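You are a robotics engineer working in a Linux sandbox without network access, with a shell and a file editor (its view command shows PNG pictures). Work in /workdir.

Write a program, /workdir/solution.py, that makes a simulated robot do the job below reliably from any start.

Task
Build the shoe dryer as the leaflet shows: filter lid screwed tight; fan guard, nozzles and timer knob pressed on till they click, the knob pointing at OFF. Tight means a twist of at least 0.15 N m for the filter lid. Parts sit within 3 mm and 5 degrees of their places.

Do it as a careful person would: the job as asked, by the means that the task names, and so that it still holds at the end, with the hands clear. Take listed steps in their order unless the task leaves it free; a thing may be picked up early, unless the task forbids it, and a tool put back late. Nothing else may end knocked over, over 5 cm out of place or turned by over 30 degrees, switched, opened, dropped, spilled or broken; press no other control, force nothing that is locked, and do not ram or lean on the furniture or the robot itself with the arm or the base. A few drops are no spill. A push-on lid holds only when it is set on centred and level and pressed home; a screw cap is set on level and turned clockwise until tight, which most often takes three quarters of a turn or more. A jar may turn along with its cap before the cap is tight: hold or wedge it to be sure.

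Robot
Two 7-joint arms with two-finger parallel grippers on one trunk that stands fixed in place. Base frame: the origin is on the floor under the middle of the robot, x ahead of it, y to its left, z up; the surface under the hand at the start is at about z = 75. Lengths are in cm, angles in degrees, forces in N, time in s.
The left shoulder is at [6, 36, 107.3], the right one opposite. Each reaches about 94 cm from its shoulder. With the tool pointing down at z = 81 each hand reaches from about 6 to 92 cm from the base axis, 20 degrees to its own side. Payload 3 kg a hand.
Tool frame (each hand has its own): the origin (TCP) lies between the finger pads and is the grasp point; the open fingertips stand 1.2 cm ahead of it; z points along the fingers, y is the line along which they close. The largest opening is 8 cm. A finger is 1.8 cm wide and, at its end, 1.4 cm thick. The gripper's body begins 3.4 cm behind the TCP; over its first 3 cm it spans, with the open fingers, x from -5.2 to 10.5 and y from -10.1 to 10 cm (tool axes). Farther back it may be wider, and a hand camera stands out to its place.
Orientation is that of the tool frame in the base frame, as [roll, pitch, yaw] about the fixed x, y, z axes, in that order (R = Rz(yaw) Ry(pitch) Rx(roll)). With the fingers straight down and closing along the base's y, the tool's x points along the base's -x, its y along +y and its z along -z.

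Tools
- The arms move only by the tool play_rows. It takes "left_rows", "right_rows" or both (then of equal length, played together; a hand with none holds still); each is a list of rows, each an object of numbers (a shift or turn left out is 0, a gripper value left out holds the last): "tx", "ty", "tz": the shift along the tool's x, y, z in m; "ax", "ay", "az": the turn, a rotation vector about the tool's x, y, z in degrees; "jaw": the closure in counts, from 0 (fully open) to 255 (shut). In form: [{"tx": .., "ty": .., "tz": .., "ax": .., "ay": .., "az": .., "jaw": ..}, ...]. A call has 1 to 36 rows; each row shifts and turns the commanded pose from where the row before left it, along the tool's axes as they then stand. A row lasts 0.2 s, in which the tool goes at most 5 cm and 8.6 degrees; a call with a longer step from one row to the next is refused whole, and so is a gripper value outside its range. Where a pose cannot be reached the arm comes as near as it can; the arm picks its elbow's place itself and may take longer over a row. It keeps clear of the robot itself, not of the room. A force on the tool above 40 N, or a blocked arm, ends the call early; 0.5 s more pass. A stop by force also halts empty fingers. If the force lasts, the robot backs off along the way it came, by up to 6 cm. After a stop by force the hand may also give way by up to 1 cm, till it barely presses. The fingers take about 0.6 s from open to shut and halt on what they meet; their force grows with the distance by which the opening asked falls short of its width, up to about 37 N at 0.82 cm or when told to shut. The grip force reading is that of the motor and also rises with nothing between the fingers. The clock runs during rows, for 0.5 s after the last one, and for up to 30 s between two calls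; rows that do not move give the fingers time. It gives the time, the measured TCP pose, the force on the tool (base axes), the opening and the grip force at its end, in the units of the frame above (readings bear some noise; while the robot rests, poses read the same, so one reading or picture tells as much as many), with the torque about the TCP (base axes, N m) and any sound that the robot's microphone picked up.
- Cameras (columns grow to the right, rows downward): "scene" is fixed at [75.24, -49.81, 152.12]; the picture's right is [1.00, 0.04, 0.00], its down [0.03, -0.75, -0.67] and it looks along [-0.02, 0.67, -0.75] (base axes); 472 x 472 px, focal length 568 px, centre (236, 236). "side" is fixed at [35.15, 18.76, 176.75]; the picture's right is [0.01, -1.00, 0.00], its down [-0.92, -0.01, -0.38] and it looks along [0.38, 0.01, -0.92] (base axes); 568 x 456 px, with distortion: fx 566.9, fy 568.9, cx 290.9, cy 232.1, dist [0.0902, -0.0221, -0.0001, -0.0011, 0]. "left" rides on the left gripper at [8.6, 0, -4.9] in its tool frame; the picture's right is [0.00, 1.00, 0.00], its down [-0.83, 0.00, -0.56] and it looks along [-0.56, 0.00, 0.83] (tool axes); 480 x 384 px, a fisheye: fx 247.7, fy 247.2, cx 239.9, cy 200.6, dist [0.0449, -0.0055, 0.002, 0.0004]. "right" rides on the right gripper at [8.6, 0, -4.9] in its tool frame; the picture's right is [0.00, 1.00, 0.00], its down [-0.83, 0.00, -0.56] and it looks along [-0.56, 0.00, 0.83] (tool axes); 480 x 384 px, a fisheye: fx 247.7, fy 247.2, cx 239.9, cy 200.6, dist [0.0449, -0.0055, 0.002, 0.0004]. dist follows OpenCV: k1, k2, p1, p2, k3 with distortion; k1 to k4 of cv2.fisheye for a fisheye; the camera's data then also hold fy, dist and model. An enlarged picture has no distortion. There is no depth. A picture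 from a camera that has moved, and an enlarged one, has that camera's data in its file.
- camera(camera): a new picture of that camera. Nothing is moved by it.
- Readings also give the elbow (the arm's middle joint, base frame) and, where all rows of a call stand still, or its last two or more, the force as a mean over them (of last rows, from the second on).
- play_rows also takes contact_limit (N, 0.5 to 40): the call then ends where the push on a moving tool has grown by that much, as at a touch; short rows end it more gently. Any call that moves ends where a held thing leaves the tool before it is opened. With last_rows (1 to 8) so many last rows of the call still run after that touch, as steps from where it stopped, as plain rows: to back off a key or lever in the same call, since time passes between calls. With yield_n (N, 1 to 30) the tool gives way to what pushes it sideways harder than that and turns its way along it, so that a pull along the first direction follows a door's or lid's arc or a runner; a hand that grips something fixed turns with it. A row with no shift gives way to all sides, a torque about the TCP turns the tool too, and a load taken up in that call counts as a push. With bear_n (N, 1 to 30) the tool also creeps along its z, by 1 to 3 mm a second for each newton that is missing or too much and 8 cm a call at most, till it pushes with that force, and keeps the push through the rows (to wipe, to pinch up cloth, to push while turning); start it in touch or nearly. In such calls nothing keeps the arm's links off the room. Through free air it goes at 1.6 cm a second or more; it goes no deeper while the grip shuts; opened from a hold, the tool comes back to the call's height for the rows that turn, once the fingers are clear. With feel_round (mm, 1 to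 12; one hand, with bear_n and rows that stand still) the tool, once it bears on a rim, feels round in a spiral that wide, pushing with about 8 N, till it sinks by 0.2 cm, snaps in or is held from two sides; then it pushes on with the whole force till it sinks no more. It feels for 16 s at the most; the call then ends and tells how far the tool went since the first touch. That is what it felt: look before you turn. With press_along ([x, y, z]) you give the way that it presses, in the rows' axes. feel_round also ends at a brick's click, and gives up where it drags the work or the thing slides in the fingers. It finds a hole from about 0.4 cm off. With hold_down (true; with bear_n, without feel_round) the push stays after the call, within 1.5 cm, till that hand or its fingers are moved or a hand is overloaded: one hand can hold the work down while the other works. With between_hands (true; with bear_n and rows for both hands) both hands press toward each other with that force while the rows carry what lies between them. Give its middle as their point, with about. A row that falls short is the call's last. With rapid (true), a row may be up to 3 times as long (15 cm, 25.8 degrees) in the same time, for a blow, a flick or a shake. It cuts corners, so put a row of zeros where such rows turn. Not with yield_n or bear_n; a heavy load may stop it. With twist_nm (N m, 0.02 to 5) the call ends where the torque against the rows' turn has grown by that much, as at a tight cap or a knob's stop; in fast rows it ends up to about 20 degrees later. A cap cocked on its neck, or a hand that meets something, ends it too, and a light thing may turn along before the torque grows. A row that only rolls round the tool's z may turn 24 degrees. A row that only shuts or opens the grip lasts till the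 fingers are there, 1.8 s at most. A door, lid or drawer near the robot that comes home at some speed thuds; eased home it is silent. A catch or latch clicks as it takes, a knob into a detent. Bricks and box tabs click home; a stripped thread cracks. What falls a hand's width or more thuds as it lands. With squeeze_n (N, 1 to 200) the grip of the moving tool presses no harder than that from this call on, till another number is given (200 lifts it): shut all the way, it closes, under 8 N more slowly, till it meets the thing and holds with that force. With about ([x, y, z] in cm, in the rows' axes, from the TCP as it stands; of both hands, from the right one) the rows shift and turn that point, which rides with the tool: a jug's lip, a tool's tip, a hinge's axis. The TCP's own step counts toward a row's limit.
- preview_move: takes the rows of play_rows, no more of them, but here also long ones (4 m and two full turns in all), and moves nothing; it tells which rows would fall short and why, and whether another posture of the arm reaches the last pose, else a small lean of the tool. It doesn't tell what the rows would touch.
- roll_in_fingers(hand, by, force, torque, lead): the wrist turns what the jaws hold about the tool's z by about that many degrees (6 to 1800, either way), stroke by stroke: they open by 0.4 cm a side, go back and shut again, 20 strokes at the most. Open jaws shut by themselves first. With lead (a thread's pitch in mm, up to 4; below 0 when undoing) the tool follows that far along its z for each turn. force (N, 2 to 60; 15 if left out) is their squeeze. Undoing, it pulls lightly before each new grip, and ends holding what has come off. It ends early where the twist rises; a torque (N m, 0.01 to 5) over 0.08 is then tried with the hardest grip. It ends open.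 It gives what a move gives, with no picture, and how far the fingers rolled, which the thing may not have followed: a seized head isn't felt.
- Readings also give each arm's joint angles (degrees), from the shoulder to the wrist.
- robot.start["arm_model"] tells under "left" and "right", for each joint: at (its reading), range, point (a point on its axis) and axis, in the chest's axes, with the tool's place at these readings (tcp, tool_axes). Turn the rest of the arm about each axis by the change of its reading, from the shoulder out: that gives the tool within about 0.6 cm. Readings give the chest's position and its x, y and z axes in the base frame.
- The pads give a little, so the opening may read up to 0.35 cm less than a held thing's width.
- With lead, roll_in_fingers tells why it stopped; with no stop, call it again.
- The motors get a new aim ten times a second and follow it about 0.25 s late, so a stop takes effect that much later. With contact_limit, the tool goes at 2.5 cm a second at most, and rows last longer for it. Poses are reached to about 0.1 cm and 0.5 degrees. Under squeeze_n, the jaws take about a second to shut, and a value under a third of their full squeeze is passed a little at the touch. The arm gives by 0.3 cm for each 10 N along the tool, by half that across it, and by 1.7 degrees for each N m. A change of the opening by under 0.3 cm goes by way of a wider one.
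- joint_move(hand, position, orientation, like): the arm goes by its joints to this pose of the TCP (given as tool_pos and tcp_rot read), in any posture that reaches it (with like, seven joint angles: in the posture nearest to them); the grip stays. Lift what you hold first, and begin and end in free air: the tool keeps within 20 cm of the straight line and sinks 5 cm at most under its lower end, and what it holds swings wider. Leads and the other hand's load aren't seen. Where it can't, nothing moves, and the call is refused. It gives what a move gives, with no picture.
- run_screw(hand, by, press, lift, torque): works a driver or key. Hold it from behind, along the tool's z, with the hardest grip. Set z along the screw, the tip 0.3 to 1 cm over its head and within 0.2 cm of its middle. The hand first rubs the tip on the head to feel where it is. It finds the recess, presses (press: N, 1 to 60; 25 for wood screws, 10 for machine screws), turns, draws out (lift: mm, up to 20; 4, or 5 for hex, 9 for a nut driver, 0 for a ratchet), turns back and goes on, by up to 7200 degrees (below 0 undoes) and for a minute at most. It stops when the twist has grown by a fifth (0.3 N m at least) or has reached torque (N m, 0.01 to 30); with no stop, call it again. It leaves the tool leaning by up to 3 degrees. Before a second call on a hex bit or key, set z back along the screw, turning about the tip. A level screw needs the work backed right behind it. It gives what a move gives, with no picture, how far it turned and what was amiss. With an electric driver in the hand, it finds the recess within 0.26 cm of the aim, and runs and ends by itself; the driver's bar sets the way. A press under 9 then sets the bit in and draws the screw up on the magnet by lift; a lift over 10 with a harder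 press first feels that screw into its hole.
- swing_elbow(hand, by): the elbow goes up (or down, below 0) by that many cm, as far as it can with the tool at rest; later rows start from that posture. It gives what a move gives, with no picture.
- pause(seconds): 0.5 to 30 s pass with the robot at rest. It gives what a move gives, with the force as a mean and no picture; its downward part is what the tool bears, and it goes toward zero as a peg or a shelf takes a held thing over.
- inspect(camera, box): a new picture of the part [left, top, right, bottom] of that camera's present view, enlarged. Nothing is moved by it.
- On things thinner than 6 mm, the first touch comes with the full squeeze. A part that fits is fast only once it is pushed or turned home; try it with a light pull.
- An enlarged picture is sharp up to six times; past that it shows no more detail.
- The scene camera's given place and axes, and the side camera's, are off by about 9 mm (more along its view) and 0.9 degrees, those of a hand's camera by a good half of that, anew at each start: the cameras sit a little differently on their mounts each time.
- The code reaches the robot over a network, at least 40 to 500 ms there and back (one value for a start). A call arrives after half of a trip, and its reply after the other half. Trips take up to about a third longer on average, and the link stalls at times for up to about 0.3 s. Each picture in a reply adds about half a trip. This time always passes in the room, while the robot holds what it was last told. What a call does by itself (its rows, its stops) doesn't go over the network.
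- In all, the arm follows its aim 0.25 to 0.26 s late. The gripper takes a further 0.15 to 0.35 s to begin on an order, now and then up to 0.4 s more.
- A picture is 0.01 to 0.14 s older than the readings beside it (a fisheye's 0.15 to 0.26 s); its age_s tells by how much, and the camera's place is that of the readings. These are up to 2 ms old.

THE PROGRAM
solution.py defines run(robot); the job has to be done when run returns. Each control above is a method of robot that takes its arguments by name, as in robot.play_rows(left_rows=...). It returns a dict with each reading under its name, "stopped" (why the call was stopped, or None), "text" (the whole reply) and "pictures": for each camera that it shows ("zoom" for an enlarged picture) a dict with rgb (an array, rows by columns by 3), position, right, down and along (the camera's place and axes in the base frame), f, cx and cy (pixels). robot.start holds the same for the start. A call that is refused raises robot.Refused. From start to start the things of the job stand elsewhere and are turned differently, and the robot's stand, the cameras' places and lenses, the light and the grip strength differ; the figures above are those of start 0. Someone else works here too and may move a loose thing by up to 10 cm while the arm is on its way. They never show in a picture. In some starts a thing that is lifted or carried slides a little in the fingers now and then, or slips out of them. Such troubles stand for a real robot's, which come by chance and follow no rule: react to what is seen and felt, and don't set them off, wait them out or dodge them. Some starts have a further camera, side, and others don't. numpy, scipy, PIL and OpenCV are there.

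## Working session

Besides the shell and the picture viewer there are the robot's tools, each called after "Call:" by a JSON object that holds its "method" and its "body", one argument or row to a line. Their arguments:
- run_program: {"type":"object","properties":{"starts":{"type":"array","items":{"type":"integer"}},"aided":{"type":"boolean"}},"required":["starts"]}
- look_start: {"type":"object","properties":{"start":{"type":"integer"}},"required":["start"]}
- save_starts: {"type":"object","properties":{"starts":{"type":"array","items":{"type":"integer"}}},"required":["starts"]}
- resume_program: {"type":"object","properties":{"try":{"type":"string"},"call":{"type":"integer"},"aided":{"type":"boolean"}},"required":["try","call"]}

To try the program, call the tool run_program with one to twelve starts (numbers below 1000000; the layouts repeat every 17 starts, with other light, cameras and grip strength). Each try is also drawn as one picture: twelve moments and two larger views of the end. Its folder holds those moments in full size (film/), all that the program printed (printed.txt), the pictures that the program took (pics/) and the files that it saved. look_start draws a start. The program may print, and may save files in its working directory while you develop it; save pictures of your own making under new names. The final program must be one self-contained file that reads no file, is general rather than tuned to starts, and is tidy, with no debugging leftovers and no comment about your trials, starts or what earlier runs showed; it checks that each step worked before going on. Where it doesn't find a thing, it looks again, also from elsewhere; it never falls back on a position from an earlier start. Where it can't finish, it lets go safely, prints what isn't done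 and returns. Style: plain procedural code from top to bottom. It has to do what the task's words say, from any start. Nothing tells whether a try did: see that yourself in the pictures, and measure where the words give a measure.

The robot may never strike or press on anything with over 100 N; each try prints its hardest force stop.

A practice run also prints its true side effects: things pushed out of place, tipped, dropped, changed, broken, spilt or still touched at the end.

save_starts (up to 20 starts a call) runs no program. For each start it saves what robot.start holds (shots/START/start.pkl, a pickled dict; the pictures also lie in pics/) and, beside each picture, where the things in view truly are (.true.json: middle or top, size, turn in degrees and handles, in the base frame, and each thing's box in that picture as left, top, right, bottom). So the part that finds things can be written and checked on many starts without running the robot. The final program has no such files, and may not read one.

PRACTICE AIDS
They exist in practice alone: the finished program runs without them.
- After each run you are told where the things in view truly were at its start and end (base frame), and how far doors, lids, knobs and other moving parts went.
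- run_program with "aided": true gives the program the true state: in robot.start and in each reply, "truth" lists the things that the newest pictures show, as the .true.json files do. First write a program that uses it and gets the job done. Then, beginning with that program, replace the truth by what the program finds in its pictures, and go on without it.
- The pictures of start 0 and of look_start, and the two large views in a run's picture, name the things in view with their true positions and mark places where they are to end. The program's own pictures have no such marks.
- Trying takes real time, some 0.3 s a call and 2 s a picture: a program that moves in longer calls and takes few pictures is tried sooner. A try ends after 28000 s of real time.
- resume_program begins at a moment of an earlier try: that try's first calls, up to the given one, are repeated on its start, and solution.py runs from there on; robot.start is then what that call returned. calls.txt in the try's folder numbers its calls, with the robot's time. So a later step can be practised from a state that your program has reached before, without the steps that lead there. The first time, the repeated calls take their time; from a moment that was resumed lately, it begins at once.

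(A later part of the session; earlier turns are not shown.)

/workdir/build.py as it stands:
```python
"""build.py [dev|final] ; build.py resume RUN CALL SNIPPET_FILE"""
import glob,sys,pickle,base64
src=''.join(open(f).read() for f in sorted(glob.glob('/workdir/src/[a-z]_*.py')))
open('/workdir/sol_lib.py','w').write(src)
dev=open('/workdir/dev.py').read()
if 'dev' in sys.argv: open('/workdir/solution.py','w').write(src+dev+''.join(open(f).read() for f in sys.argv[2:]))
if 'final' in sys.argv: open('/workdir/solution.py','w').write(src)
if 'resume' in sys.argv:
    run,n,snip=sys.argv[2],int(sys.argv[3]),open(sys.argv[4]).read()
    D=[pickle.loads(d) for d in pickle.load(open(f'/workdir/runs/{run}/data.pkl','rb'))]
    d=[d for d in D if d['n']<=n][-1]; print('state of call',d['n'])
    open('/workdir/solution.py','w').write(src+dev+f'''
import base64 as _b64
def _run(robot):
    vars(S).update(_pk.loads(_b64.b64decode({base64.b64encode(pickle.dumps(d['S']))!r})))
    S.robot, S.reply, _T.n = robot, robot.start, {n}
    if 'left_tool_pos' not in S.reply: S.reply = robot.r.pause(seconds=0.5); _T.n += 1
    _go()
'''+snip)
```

```bash
cd /workdir; ls; wc -l src/*.py dev.py build.py lg.py; cat src/a_const.py src/b_vision.py
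```

```text
build.py
dev.py
dev_stat.py
e1.py
e2.py
e3.py
e4.py
e5.py
e6.py
lg.py
lib0.py
mont.py
pics
runs
shots
sol_lib.py
solution.py
src
start0
tmp
vis0.py
  126 src/a_const.py
  342 src/b_vision.py
  297 src/c_plan.py
  160 src/d_move.py
  229 src/e_find.py
  288 src/f_job.py
   75 dev.py
   19 build.py
    9 lg.py
 1545 total
"""Builds the shoe dryer with two arms and their hand cameras.

Lengths are in cm, angles in degrees, forces in N. Every part is a round body that is known by
its outline. Its pose is its foot (the middle of its underside) and its axis.
"""
from types import SimpleNamespace as Record

import cv2
import numpy as np
from scipy.spatial.transform import Rotation

# ---------------------------------------------------------------- the things

UP = np.array([0.0, 0.0, 1.0])
TABLE, TRAY, DECK = 75.0, 75.5, 80.6
BASE_HALF = np.array([10.5, 16.5])
LEAFLET_HALF, LEAFLET_LEAN = 21.0, 28.0

# Places on the base's deck: towards its back (where OFF is), towards its left.
FAN, STUD, TIMER = (5.2, 0.0), (-5.0, 4.0), (-5.0, -4.5)
SOCKETS = [(5.8, -12.2), (5.8, 12.2), (-5.8, -12.2), (-5.8, 12.2)]

# Outlines as (radius, height) from the bottom up.
SHAPES = {name: np.array(shape) for name, shape in {
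    "wheel": [(2.2, 0), (2.2, 0.15), (0.78, 1.4)],
    "guard": [(2.9, 0), (2.87, 2.8)],
    "filter": [(2.17, 0), (2.17, 3.0)],
    "lid": [(2.37, 0), (2.37, 1.3), (2.25, 1.5)],
    "knob": [(1.5, 0), (1.5, 1.85)],
    "tube": [(1.18, 0), (1.28, 0.15), (1.28, 14.85), (1.18, 15.0)],
    "collar": [(2.8, 0), (2.8, 1.65)],
    "nozzle": [(1.74, 0), (1.74, 1.35), (1.93, 2.2), (1.94, 3.6), (1.62, 4.6), (0.95, 5.2), (0.2, 5.38)],
    "well": [(2.5, 0), (2.5, 0.55)],
    "disc": [(2.48, 0), (2.48, 0.29)],
    "socket": [(1.41, 2.45), (1.32, 2.32)],
}.items()}

# Circles on a part's top as (radius, +1 where the inside is the brighter, else -1).
RINGS = {"wheel": [(0.33, -1), (0.78, 1)], "guard": [(2.6, -1)], "tube": [(1.1, -1)],
         "collar": [(1.38, -1), (1.58, 1), (2.6, -1)]}

# How each part goes on, in the leaflet's order: where, the height of its foot over the deck when
# seated, how far above that it first meets its mate, the push that seats it, whether it clicks,
# where the pads may hold it, and the least share of its outline that shows once it is in place.
JOINS = {kind: Record(places=places, seat=seat, entry=entry, push=push, clicks=clicks, grips=grips, shows=shows)
         for kind, places, seat, entry, push, clicks, grips, shows in [
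             ("wheel", [FAN], 0.7, 1.9, 5, False, [1.15], 0.35),
             ("guard", [FAN], 0.0, 2.6, 16, True, [1.8, 2.3], 0.4),
             ("filter", [STUD], 0.3, 4.1, 6, False, [2.0], 0.25),
             ("lid", [STUD], 3.67, 0.8, 4, False, [1.15], 0.4),
             ("knob", [TIMER], 0.05, 1.55, 22, True, [1.2, 1.6, 2.0], 0.4),
             ("tube", SOCKETS, 0.0, 2.45, 12, False, [13.0], 0.4),
             ("collar", SOCKETS, 2.45, 12.55, 4, False, [1.15, 1.5], 0.2),
             ("nozzle", SOCKETS, 13.6, 1.4, 28, True, [2.9], 0.4)]}
LID_TRAVEL = 0.35

SIDES = {"left": 1, "right": -1}
PARKED = {1: np.array([44.0, 46.0, 108.0]), -1: np.array([44.0, -36.0, 108.0])}

S = Record()  # what the program knows during a run


class Mishap(Exception):
    """A step did not go as it should."""


# ---------------------------------------------------------------- geometry

def unit(v):
    return v / (np.linalg.norm(v, axis=-1, keepdims=True) + 1e-12)


def dot(a, b):
    return (a * b).sum(-1)


def ramp(value, zero, one):
    return np.clip((value - zero) / (one - zero), 0, 1)


def turn(vector):
    """Rotation matrix of a rotation vector in degrees."""
    return Rotation.from_rotvec(vector, degrees=True).as_matrix()


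def angle_between(a, b):
    return np.degrees(np.arccos(np.clip(dot(unit(a), unit(b)), -1, 1)))


def on_deck(place, height=0.0):
    return np.r_[S.base[:2], DECK + height] + turn(S.base[2] * UP) @ np.r_[place, 0.0]


def width_of(kind):
    return 2 * SHAPES[kind][:, 0].max()


def height_of(kind):
    return SHAPES[kind][-1, 1]


def middle_of(kind, pose):
    return pose.foot + height_of(kind) / 2 * pose.axis


def over_deck(points):
    return (abs((points - on_deck((0, 0))) @ turn(S.base[2] * UP))[..., :2] < BASE_HALF).all(-1)


def depth_of(kind, axes):
    """How far a part reaches down from its middle."""
    radius, level = SHAPES[kind].T
    rise = axes[..., 2:]
    return (radius * np.sqrt((1 - rise ** 2).clip(0)) - (level - level[-1] / 2) * rise).max(-1)


def hand_boxes(opening, travel=0.0):
    """The gripper as boxes (low corner, high corner) in the tool frame: body, wrist, plug, camera
    and fingers, the last with the room they need to close by `travel`."""
    boxes = [((-1.9, -10.1, -9.0), (1.9, 10.1, -3.4)), ((-2.9, -8.9, -14.0), (2.9, 8.9, -9.0)),
             ((-5.2, -1.7, -8.8), (-2.9, 1.7, -4.9)), ((8.0, -1.3, -7.4), (10.5, 1.3, -4.3))]
    for half, inner, outer, back, front in ((0.9, 0, 1.5, -0.6, 1.2), (0.9, 0.4, 2.0, -1.5, -0.6),
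                                            (1.05, 0.9, 2.6, -3.4, -1.5)):
        inner, outer = inner + (opening - travel) / 2, outer + opening / 2
        boxes += [((-half, inner, back), (half, outer, front)), ((-half, -outer, back), (half, -inner, front))]
    return np.array(boxes)


# ---------------------------------------------------------------- pictures

def camera_frame(pic):
    """Place and axes of a picture's camera, with the mounting error taken out."""
    mount = S.mount[pic.hand]
    return pic.position + pic.axes @ mount[:3], pic.axes @ turn(mount[3:])


def lens(pic, theta):
    t = theta * theta
    return 1 + t * (pic.dist[0] + t * (pic.dist[1] + t * (pic.dist[2] + t * pic.dist[3])))


def project(pic, points):
    eye, axes = camera_frame(pic)
    local = (points - eye) @ axes
    side = np.hypot(local[..., 0], local[..., 1]) + 1e-9
    theta = np.arctan2(side, local[..., 2])
    bent = np.tan(np.minimum(theta, 1.5)) if pic.dist is None else theta * lens(pic, theta)
    return pic.centre + pic.focal * local[..., :2] * (bent / side)[..., None]


def rays(pic, pixels):
    flat = (pixels - pic.centre) / pic.focal
    bent = np.linalg.norm(flat, axis=-1, keepdims=True) + 1e-9
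    theta = np.arctan(bent)
    if pic.dist is not None:
        for _ in range(6):
            theta = bent / lens(pic, theta)
    return np.concatenate([flat / bent * np.sin(theta), np.cos(theta)], -1) @ camera_frame(pic)[1].T


def distance_to_box(origin, directions, low, high):
    """How far rays go till they meet a box; 1000 where they miss it."""
    with np.errstate(divide="ignore", invalid="ignore"):
        a, b = (low - origin) / directions, (high - origin) / directions
    entry = np.minimum(a, b).max(-1).clip(0)
    return np.where(entry < np.maximum(a, b).min(-1), entry, 1000)


def develop(raw, hand, tool, opening):
    """A picture in which the deck's white is 1. A fourth layer tells how far the gripper lets one see."""
    pic = Record(hand=hand, tool=tool, position=np.array(raw["position"], float),
                 axes=np.c_[raw["right"], raw["down"], raw["along"]], centre=np.array([raw["cx"], raw["cy"]]),
                 focal=np.array([raw["f"], raw.get("fy", raw["f"])]), dist=raw.get("dist"))
    rows, columns = raw["rgb"].shape[:2]
    pixels = np.stack(np.meshgrid(np.arange(1.5, columns, 3), np.arange(1.5, rows, 3)), -1)
    origin, directions = (camera_frame(pic)[0] - tool[0]) @ tool[1], rays(pic, pixels) @ tool[1]
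    sight = np.where(angle_between(directions, pic.axes[:, 2] @ tool[1]) < 62, 1000.0, 0.0)
    for low, high in np.delete(hand_boxes(opening), 3, 0):
        sight = np.minimum(sight, distance_to_box(origin, directions, low - 0.08, high + 0.08))
    pic.layers = np.dstack([cv2.GaussianBlur(raw["rgb"].astype(np.float32), (0, 0), 0.6),
                            cv2.resize(sight, (columns, rows), interpolation=cv2.INTER_NEAREST)]).astype(np.float32)
    pic.layers[..., :3] /= S.white[hand]
    if S.base is not None:
        balance(pic)
    return pic


def balance(pic):
    """Takes the camera's white from the deck, if the picture shows enough of it."""
    deck = colours(pic, np.array([on_deck((u, v)) for u in range(-8, 9, 2) for v in range(-14, 15, 2)]))
    deck = deck[np.isfinite(deck[:, 0])]
    if len(deck) > 40:
        white = np.percentile(deck, 70, axis=0).astype(np.float32)
        pic.layers[..., :3] /= white
        S.white[pic.hand] = S.white[pic.hand] * white


def colours(pic, points):
    """Colours that the picture shows at these points in space; NaN where it does not show them."""
    pixels = project(pic, points).reshape(-1, 2).astype(np.float32) - 0.5
    grid = np.resize(pixels, (len(pixels) // 500 + 1, 500, 2))
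    seen = cv2.remap(pic.layers, grid, None, cv2.INTER_LINEAR, borderValue=(np.nan,) * 4)
    seen = seen.reshape(-1, 4)[:len(pixels)].reshape(points.shape[:-1] + (4,))
    in_sight = np.linalg.norm(points - camera_frame(pic)[0], axis=-1) < seen[..., 3]
    return np.where(in_sight[..., None], seen[..., :3], np.nan)


def hidden(eye, points):
    """Whether the base or a standing part hides these points from a camera's place."""
    if S.base is None:
        return np.zeros(points.shape[:-1], bool)
    sight, yaw, corner = eye - points, turn(S.base[2] * UP), np.r_[BASE_HALF, 0.0]
    reach = distance_to_box((points - on_deck((0, 0))) @ yaw, sight @ yaw, -corner - (DECK - TABLE) * UP, corner)
    covered, flat = (reach < 1) & (points[..., 2] < DECK - 0.5), sight[..., :2]
    for part in S.parts:
        if part.axis[2] > 0.99 and not (S.held and S.held.part is part):
            radius, offset = width_of(part.kind) / 2, part.foot[:2] - points[..., :2]
            below_top = ((part.foot[2] + height_of(part.kind) - points[..., 2]) / sight[..., 2]).clip(0, 1)
            nearest = offset - np.clip(dot(offset, flat) / dot(flat, flat), 0, below_top)[..., None] * flat
            covered |= (dot(nearest, nearest) < radius ** 2) & (dot(offset, offset) > (radius + 0.6) ** 2)
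    return covered


def likeness(kind, rgb):
    """How well colours suit a kind of thing, from 0 to 1."""
    red, green, blue = np.moveaxis(np.log(rgb + 0.04), -1, 0)
    warm, yellow, light = red - green, green - blue, rgb.mean(-1)
    plain = ramp(np.hypot(warm, yellow), 0.38, 0.22)
    if kind == "wheel":
        return ramp(warm - yellow, 0.2, 0.5)
    if kind == "nozzle":
        return ramp(warm, 0.32, 0.52) * ramp(yellow, 0.1, 0.35)
    if kind == "collar":
        return ramp(-warm - yellow, 0.2, 0.5)
    if kind == "lid":
        return 0.8 * plain * ramp(light, 0.2, 0.35) * ramp(light, 1.0, 0.72)
    if kind == "socket":
        return ramp(light, 1.1, 0.2)
    dark = plain * (0.7 * ramp(light, 0.55, 0.25) + 0.25 * ramp(light, 1.0, 0.5))
    return np.maximum(dark, ramp(yellow - 2 * abs(warm), 0.05, 0.3)) if kind == "filter" else dark


# ---------------------------------------------------------------- outlines

def outline(shape, feet, axes, eye, spacing):
    """Points on the silhouettes of round bodies, their outward normals and which body each is of."""
    radius, level = shape.T
    height = dot(eye - feet, axes)[:, None]
    flat = eye - feet - height * axes
    away = np.linalg.norm(flat, axis=1, keepdims=True) + 1e-6
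    slope = np.diff(radius) / np.diff(level)
    grazing = (radius[:-1] + slope * (height - level[:-1])) / away
    limits = np.c_[np.where(height < level[0], -2, 2), grazing, np.where(height > level[-1], -2, 2)]
    samples = []
    for i, (r, z) in enumerate(shape):
        phi = np.linspace(0, 2 * np.pi, int(2 * np.pi * r / spacing), endpoint=False)
        body, k = np.nonzero((np.cos(phi) > limits[:, [i]]) != (np.cos(phi) > limits[:, [i + 1]]))
        samples.append(np.c_[body, phi[k], np.tile([r, z, 0, 1, 0], (len(k), 1))])
        if i < len(slope):
            body = np.nonzero(abs(grazing[:, i]) < 1)[0]
            for rise in np.arange(spacing / 2, level[i + 1] - z, spacing):
                side = np.tile([r + slope[i] * rise, z + rise, slope[i], 0, 1], (len(body), 1))
                samples += [np.c_[body, sign * np.arccos(grazing[body, i]), side] for sign in (1, -1)]
    body, phi, r, z, outward, around, upward = np.vstack(samples).T[:, :, None]
    body = body[:, 0].astype(int)
    axis, front = axes[body], (flat / away)[body]
    radial = np.cos(phi) * front + np.sin(phi) * np.cross(axis, front)
    points = feet[body] + r * radial + z * axis
    normals = unit(np.cross(points - eye, outward * radial + around * np.cross(axis, radial) + upward * axis))
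    return points, normals * np.sign(dot(normals, points - feet[body] - level.mean() * axis))[:, None], body


def find_edges(pic, kind, foot, axis, reach):
    """Points on a body's silhouette and rings, their normals, how far along these the picture has
    its edge, and a weight for each."""
    eye, height = camera_frame(pic)[0], height_of(kind)
    rings = RINGS.get(kind, []) if angle_between(eye - foot - height * axis, axis) < 78 else []
    shapes = [(SHAPES[kind], 0)] + [(np.array([(r, height - 0.001), (r, height)]), sign) for r, sign in rings]
    lines = [outline(shape, foot[None], axis[None], eye, 0.2) for shape, _ in shapes]
    points, normals = (np.concatenate([line[i] for line in lines]) for i in (0, 1))
    signs = np.concatenate([np.full(len(line[0]), shape[1]) for line, shape in zip(lines, shapes)])[:, None]
    pixel = np.linalg.norm(points - eye, axis=1) / min(pic.focal[0], 600)
    step = np.median(pixel) / 2
    offsets = np.arange(-int(reach / step) - 9, int(reach / step) + 6) * step
    rgb = colours(pic, points[:, None] + offsets[:, None] * normals[:, None])
    seen = np.isfinite(rgb).all((1, 2)) & ~hidden(eye, points)
    points, normals, signs, pixel, rgb = points[seen], normals[seen], signs[seen], pixel[seen], rgb[seen]
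    fall = (rgb[:, 4:-6] + rgb[:, 5:-5] - rgb[:, 9:-1] - rgb[:, 8:-2]) / 2
    change = np.linalg.norm(fall, axis=2)
    before, here, after = change[:, :-2], change[:, 1:-1], change[:, 2:]
    like = likeness(kind, rgb)
    inside = np.maximum(like[:, :-12], like[:, 4:-8])
    suits = np.where(signs, inside * (fall[:, 1:-1].sum(2) * signs > 0), inside * (1 - like[:, 12:]))
    shifts = offsets[8:-4] - step / 2
    merit = (here >= before) * (here > after) * ramp(here, 0.015, 0.2) * suits * (1 - 0.3 * (shifts / (reach + step)) ** 2)
    best = np.arange(len(points)), merit.argmax(1)
    between = (before - after)[best] / (2 * (before + after - 2 * here)[best] - 1e-9)
    shift = shifts[best[1]] + step * np.clip(between, -1, 1)
    return points, normals, shift, ramp(merit[best], 0.01, 0.25) / (0.5 * pixel + 0.03)


def robust_solve(rows, values, weights, prior_rows, prior_values, scale):
    """Weighted least squares with priors, in which values that are off by over `scale` count less."""
    step = np.zeros(rows.shape[1])
    for widen in (4, 2, 1, 1):
        w = weights / (1 + ((rows @ step - values) / (scale * widen)) ** 2)
        step = np.linalg.lstsq(np.vstack([rows * w[:, None], prior_rows]), np.r_[values * w, prior_values], None)[0]
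    return step


def fit(pics, kind, foot, axis, spread, lean, pivot=0.0, reach=0.5):
    """Fits a part's pose to pictures. `spread` (three rows) and `lean` (two rows) are the ways in
    which it may be off and turned about the height `pivot`, each as long as the doubt about it. Gives
    the foot, the axis, the share of the visible outline that lies on an edge, and as its support the
    number of points on an edge less that of the others."""
    middle, first_axis, state = foot + pivot * axis, axis, np.zeros(5)
    for width in (reach, reach * 0.6, 0.2, 0.15, 0.12):
        edges = [find_edges(pic, kind, foot, axis, width) for pic in pics]
        points, normals, shift, weights = (np.concatenate(column) for column in zip(*edges))
        if len(points) < 12:
            return Record(foot=foot, axis=axis, share=0.0, support=0)
        rows = np.c_[normals @ spread.T, np.cross(points - foot - pivot * axis, normals) @ np.radians(lean).T]
        step = robust_solve(rows, shift, weights, np.eye(5), -state, width / 3)
        state += step
        axis = turn(state[3:] @ lean) @ first_axis
        foot = middle + state[:3] @ spread - pivot * axis
    on_edge = (abs(shift - rows @ step) < 0.1) & (weights > 1)
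    return Record(foot=foot, axis=axis, share=on_edge.mean(), support=2 * on_edge.sum() - len(on_edge))


def rate(pics, kind, feet, axes):
    """How well the pictures bear out each of these poses of a part, from 0 to 1."""
    if len(feet) > 2000:
        return np.concatenate([rate(pics, kind, feet[i:i + 2000], axes[i:i + 2000]) for i in range(0, len(feet), 2000)])
    total, count = np.zeros(len(feet)), np.full(len(feet), width_of(kind) + height_of(kind))
    for pic in pics:
        points, normals, body = outline(SHAPES[kind], feet, axes, camera_frame(pic)[0], 0.8)
        core, inner, outer = (colours(pic, points + way * normals) for way in (-0.7, -0.25, 0.25))
        value = (likeness(kind, inner) + likeness(kind, core)) / 2 * (1 - 0.5 * likeness(kind, outer))
        value *= ramp(np.linalg.norm(inner - outer, axis=1), 0.02, 0.14)
        seen = np.isfinite(value)
        seen[seen] = ~hidden(pic.position, points[seen])
        total += np.bincount(body[seen], value[seen], len(feet))
        count += np.bincount(body[seen], minlength=len(feet))
    return total / count


def plausible(pics, kind, middles, axes):
    """Which of these poses have a part's colours at a few points inside it."""
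    radius, height = width_of(kind) / 2, height_of(kind)
    side = unit(np.cross(axes, [0.6, 0.8, 0.001]))
    probes = np.stack([middles + 0.7 * radius * way + rise * height * axes for way, rise in
                       ((side, 0.3), (-side, 0.3), (np.cross(axes, side), -0.2), (-np.cross(axes, side), -0.2))])
    like = np.array([np.where(hidden(pic.position, middles), np.nan, likeness(kind, colours(pic, probes))) for pic in pics])
    return np.nansum(like, (0, 1)) > 0.45 * np.isfinite(like).sum((0, 1)) + 0.5


def search(pics, kind, middles, axes, limit, rounds=0):
    """The best separate poses among these, as (rating, foot, axis). In further rounds the best
    ones of each neighbourhood are varied at random."""
    height, keep = height_of(kind), plausible(pics, kind, middles, axes)
    middles, axes, found = middles[keep], axes[keep], []
    rating = rate(pics, kind, middles - height / 2 * axes, axes) if keep.any() else np.zeros(0)
    for spread in np.linspace(0.7, 0.15, rounds * keep.any()):
        order = np.argsort(-rating)
        cells = np.c_[middles // 1.5, abs(axes) // 0.4][order]
        best = order[np.sort(np.unique(cells, axis=0, return_index=True)[1])[:200]].repeat(10)
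        noise = S.random.normal(0, spread, (len(best), 7)) * (np.arange(len(best)) % 10 > 0)[:, None]
        middles = middles[best] + 0.6 * noise[:, :3] + noise[:, 3:4] * height / 8 * axes[best]
        axes = unit(axes[best] + noise[:, 4:] * 1.5 / max(height, 4))
        rating = rate(pics, kind, middles - height / 2 * axes, axes)
    while len(found) < limit and len(rating) and rating.max() > 0.15:
        best = rating.argmax()
        found.append((rating[best], middles[best] - height / 2 * axes[best], axes[best]))
        along = np.clip((middles - middles[best]) @ axes[best], -height / 2, height / 2)
        rating[np.linalg.norm(middles - middles[best] - np.outer(along, axes[best]), axis=1) < width_of(kind) / 2 + 1] = 0
    return found


# ---------------------------------------------------------------- the base and its surroundings

def match_flat(pics, level, pattern, middle, span, yaws):
    """Best place (x, y, yaw) and correlation of a brightness pattern that lies flat at a height."""
    cell, best = 0.3, (None, -1.0)
    size = np.array(pattern.shape) // 2 + (np.array(span) / cell).astype(int)
    grid = np.stack(np.meshgrid(*[np.arange(-n, n + 1) * cell for n in size], [0.0], indexing="ij"), -1)[:, :, 0]
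    for yaw in yaws:
        points = np.r_[middle, level] + grid @ turn(yaw * UP).T
        views = np.array([np.where(hidden(pic.position, points), np.nan, colours(pic, points).min(-1))
                          for pic in pics])
        light = (np.nansum(views, 0) + 0.005) / (np.isfinite(views).sum(0) + 0.01)
        score = cv2.matchTemplate(light.astype(np.float32), pattern.astype(np.float32), cv2.TM_CCOEFF_NORMED)
        at = np.unravel_index(score.argmax(), score.shape)
        if score[at] > best[1]:
            best = np.r_[points[tuple(at + np.array(pattern.shape) // 2)][:2], yaw], score[at]
    return best


def pattern_grid(half_x, half_y):
    return np.meshgrid(*[np.arange(-int(h / 0.3), int(h / 0.3) + 1) * 0.3 for h in (half_x, half_y)], indexing="ij")


def match_base(pic):
    u, v = pattern_grid(*(BASE_HALF + 2))
    pattern = np.where((abs(u) < BASE_HALF[0]) & (abs(v) < BASE_HALF[1]), 1.0, 0.4)
    for place in (FAN, STUD):
        pattern[np.hypot(u - place[0], v - place[1]) < 2.5] = 0.0
    return match_flat([pic], DECK, pattern, (70, 22), (20, 20), np.arange(-44, 45, 2))


def match_wall(pics):
    """The wall on the left shows as a light face beyond the dark gap at the table's edge."""
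    u, v = pattern_grid(12, 4)
    return match_flat(pics, TABLE, np.interp(v, [-1.2, -0.6, 1.4], [0.45, 0.25, 0.8]), (62, 70), (0, 14), [0])


def match_leaflet(pics):
    u, v = pattern_grid(2.5, LEAFLET_HALF + 4)
    return match_flat(pics, TABLE, (u > 0) * (abs(v) < LEAFLET_HALF) * 1.0, (93, 22), (12, 16), np.arange(-18, 19, 2))


def move_base(base):
    """Notes a new place of the base. The parts on it go along."""
    S.base = base
    for part in S.parts:
        if part.place is not None:
            part.foot = on_deck(part.place, part.foot[2] - DECK)


def deck_marks():
    """What shows at each place of the deck, as (kind, foot): the bare mark, or the part over it."""
    marks = {FAN: "well", STUD: "disc", **{place: "socket" for place in SOCKETS}}
    marks = {place: (kind, on_deck(place)) for place, kind in marks.items()}
    for part in sorted(S.parts, key=lambda part: part.foot[2]):
        if part.place is not None and part.kind in ("guard", "filter", "lid", "tube"):
            marks[part.place] = part.kind, part.foot
    return list(marks.values())


def base_in_place(pic):
    """Whether at least one of the deck's marks shows where it should."""
    edges = [find_edges(pic, kind, foot, UP, 0.3) for kind, foot in deck_marks()]
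    return any(((abs(shift) < 0.14) & (weights > 1)).sum() > 0.6 * (len(shift) + 4) for _, _, shift, weights in edges)


def fit_base(pics, reaches, calibrate):
    """Fits the base's place to the marks on its deck and, if asked, the cameras' mounts with it.
    Gives the share of the marks' outlines that lie on an edge."""
    prior = 1 / np.r_[3, 3, 10, np.tile([0.5] * 3 + [0.6] * 3, 2) * (1 if calibrate else 1e-6)]
    for reach in reaches:
        blocks = []
        for pic in pics:
            eye, axes = camera_frame(pic)
            for kind, foot in deck_marks():
                if kind == "socket" and (reach > 0.5 or angle_between(eye - foot, UP) > 55):
                    continue
                points, normals, shift, weights = find_edges(pic, kind, foot, UP, reach)
                rows = np.zeros((len(points), 15))
                rows[:, :3] = np.c_[normals[:, :2], np.radians(np.cross(points - on_deck((0, 0)), normals)[:, 2])]
                first = 3 if pic.hand == "left" else 9
                rows[:, first:first + 6] = -np.c_[normals @ axes, np.radians(np.cross(points - eye, normals) @ axes)]
                blocks.append((rows, shift, weights))
        rows, shift, weights = (np.concatenate(block) for block in zip(*blocks))
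        known = np.r_[0, 0, 0, S.mount["left"], S.mount["right"]] * calibrate
        step = robust_solve(rows, shift, weights, np.diag(prior), -known * prior, reach / 3)
        move_base(S.base + step[:3])
        S.mount = {"left": S.mount["left"] + step[3:9], "right": S.mount["right"] + step[9:]}
    return np.mean((abs(shift - rows @ step) < 0.06) & (weights > 1)) if len(shift) > 30 else 0.0
```

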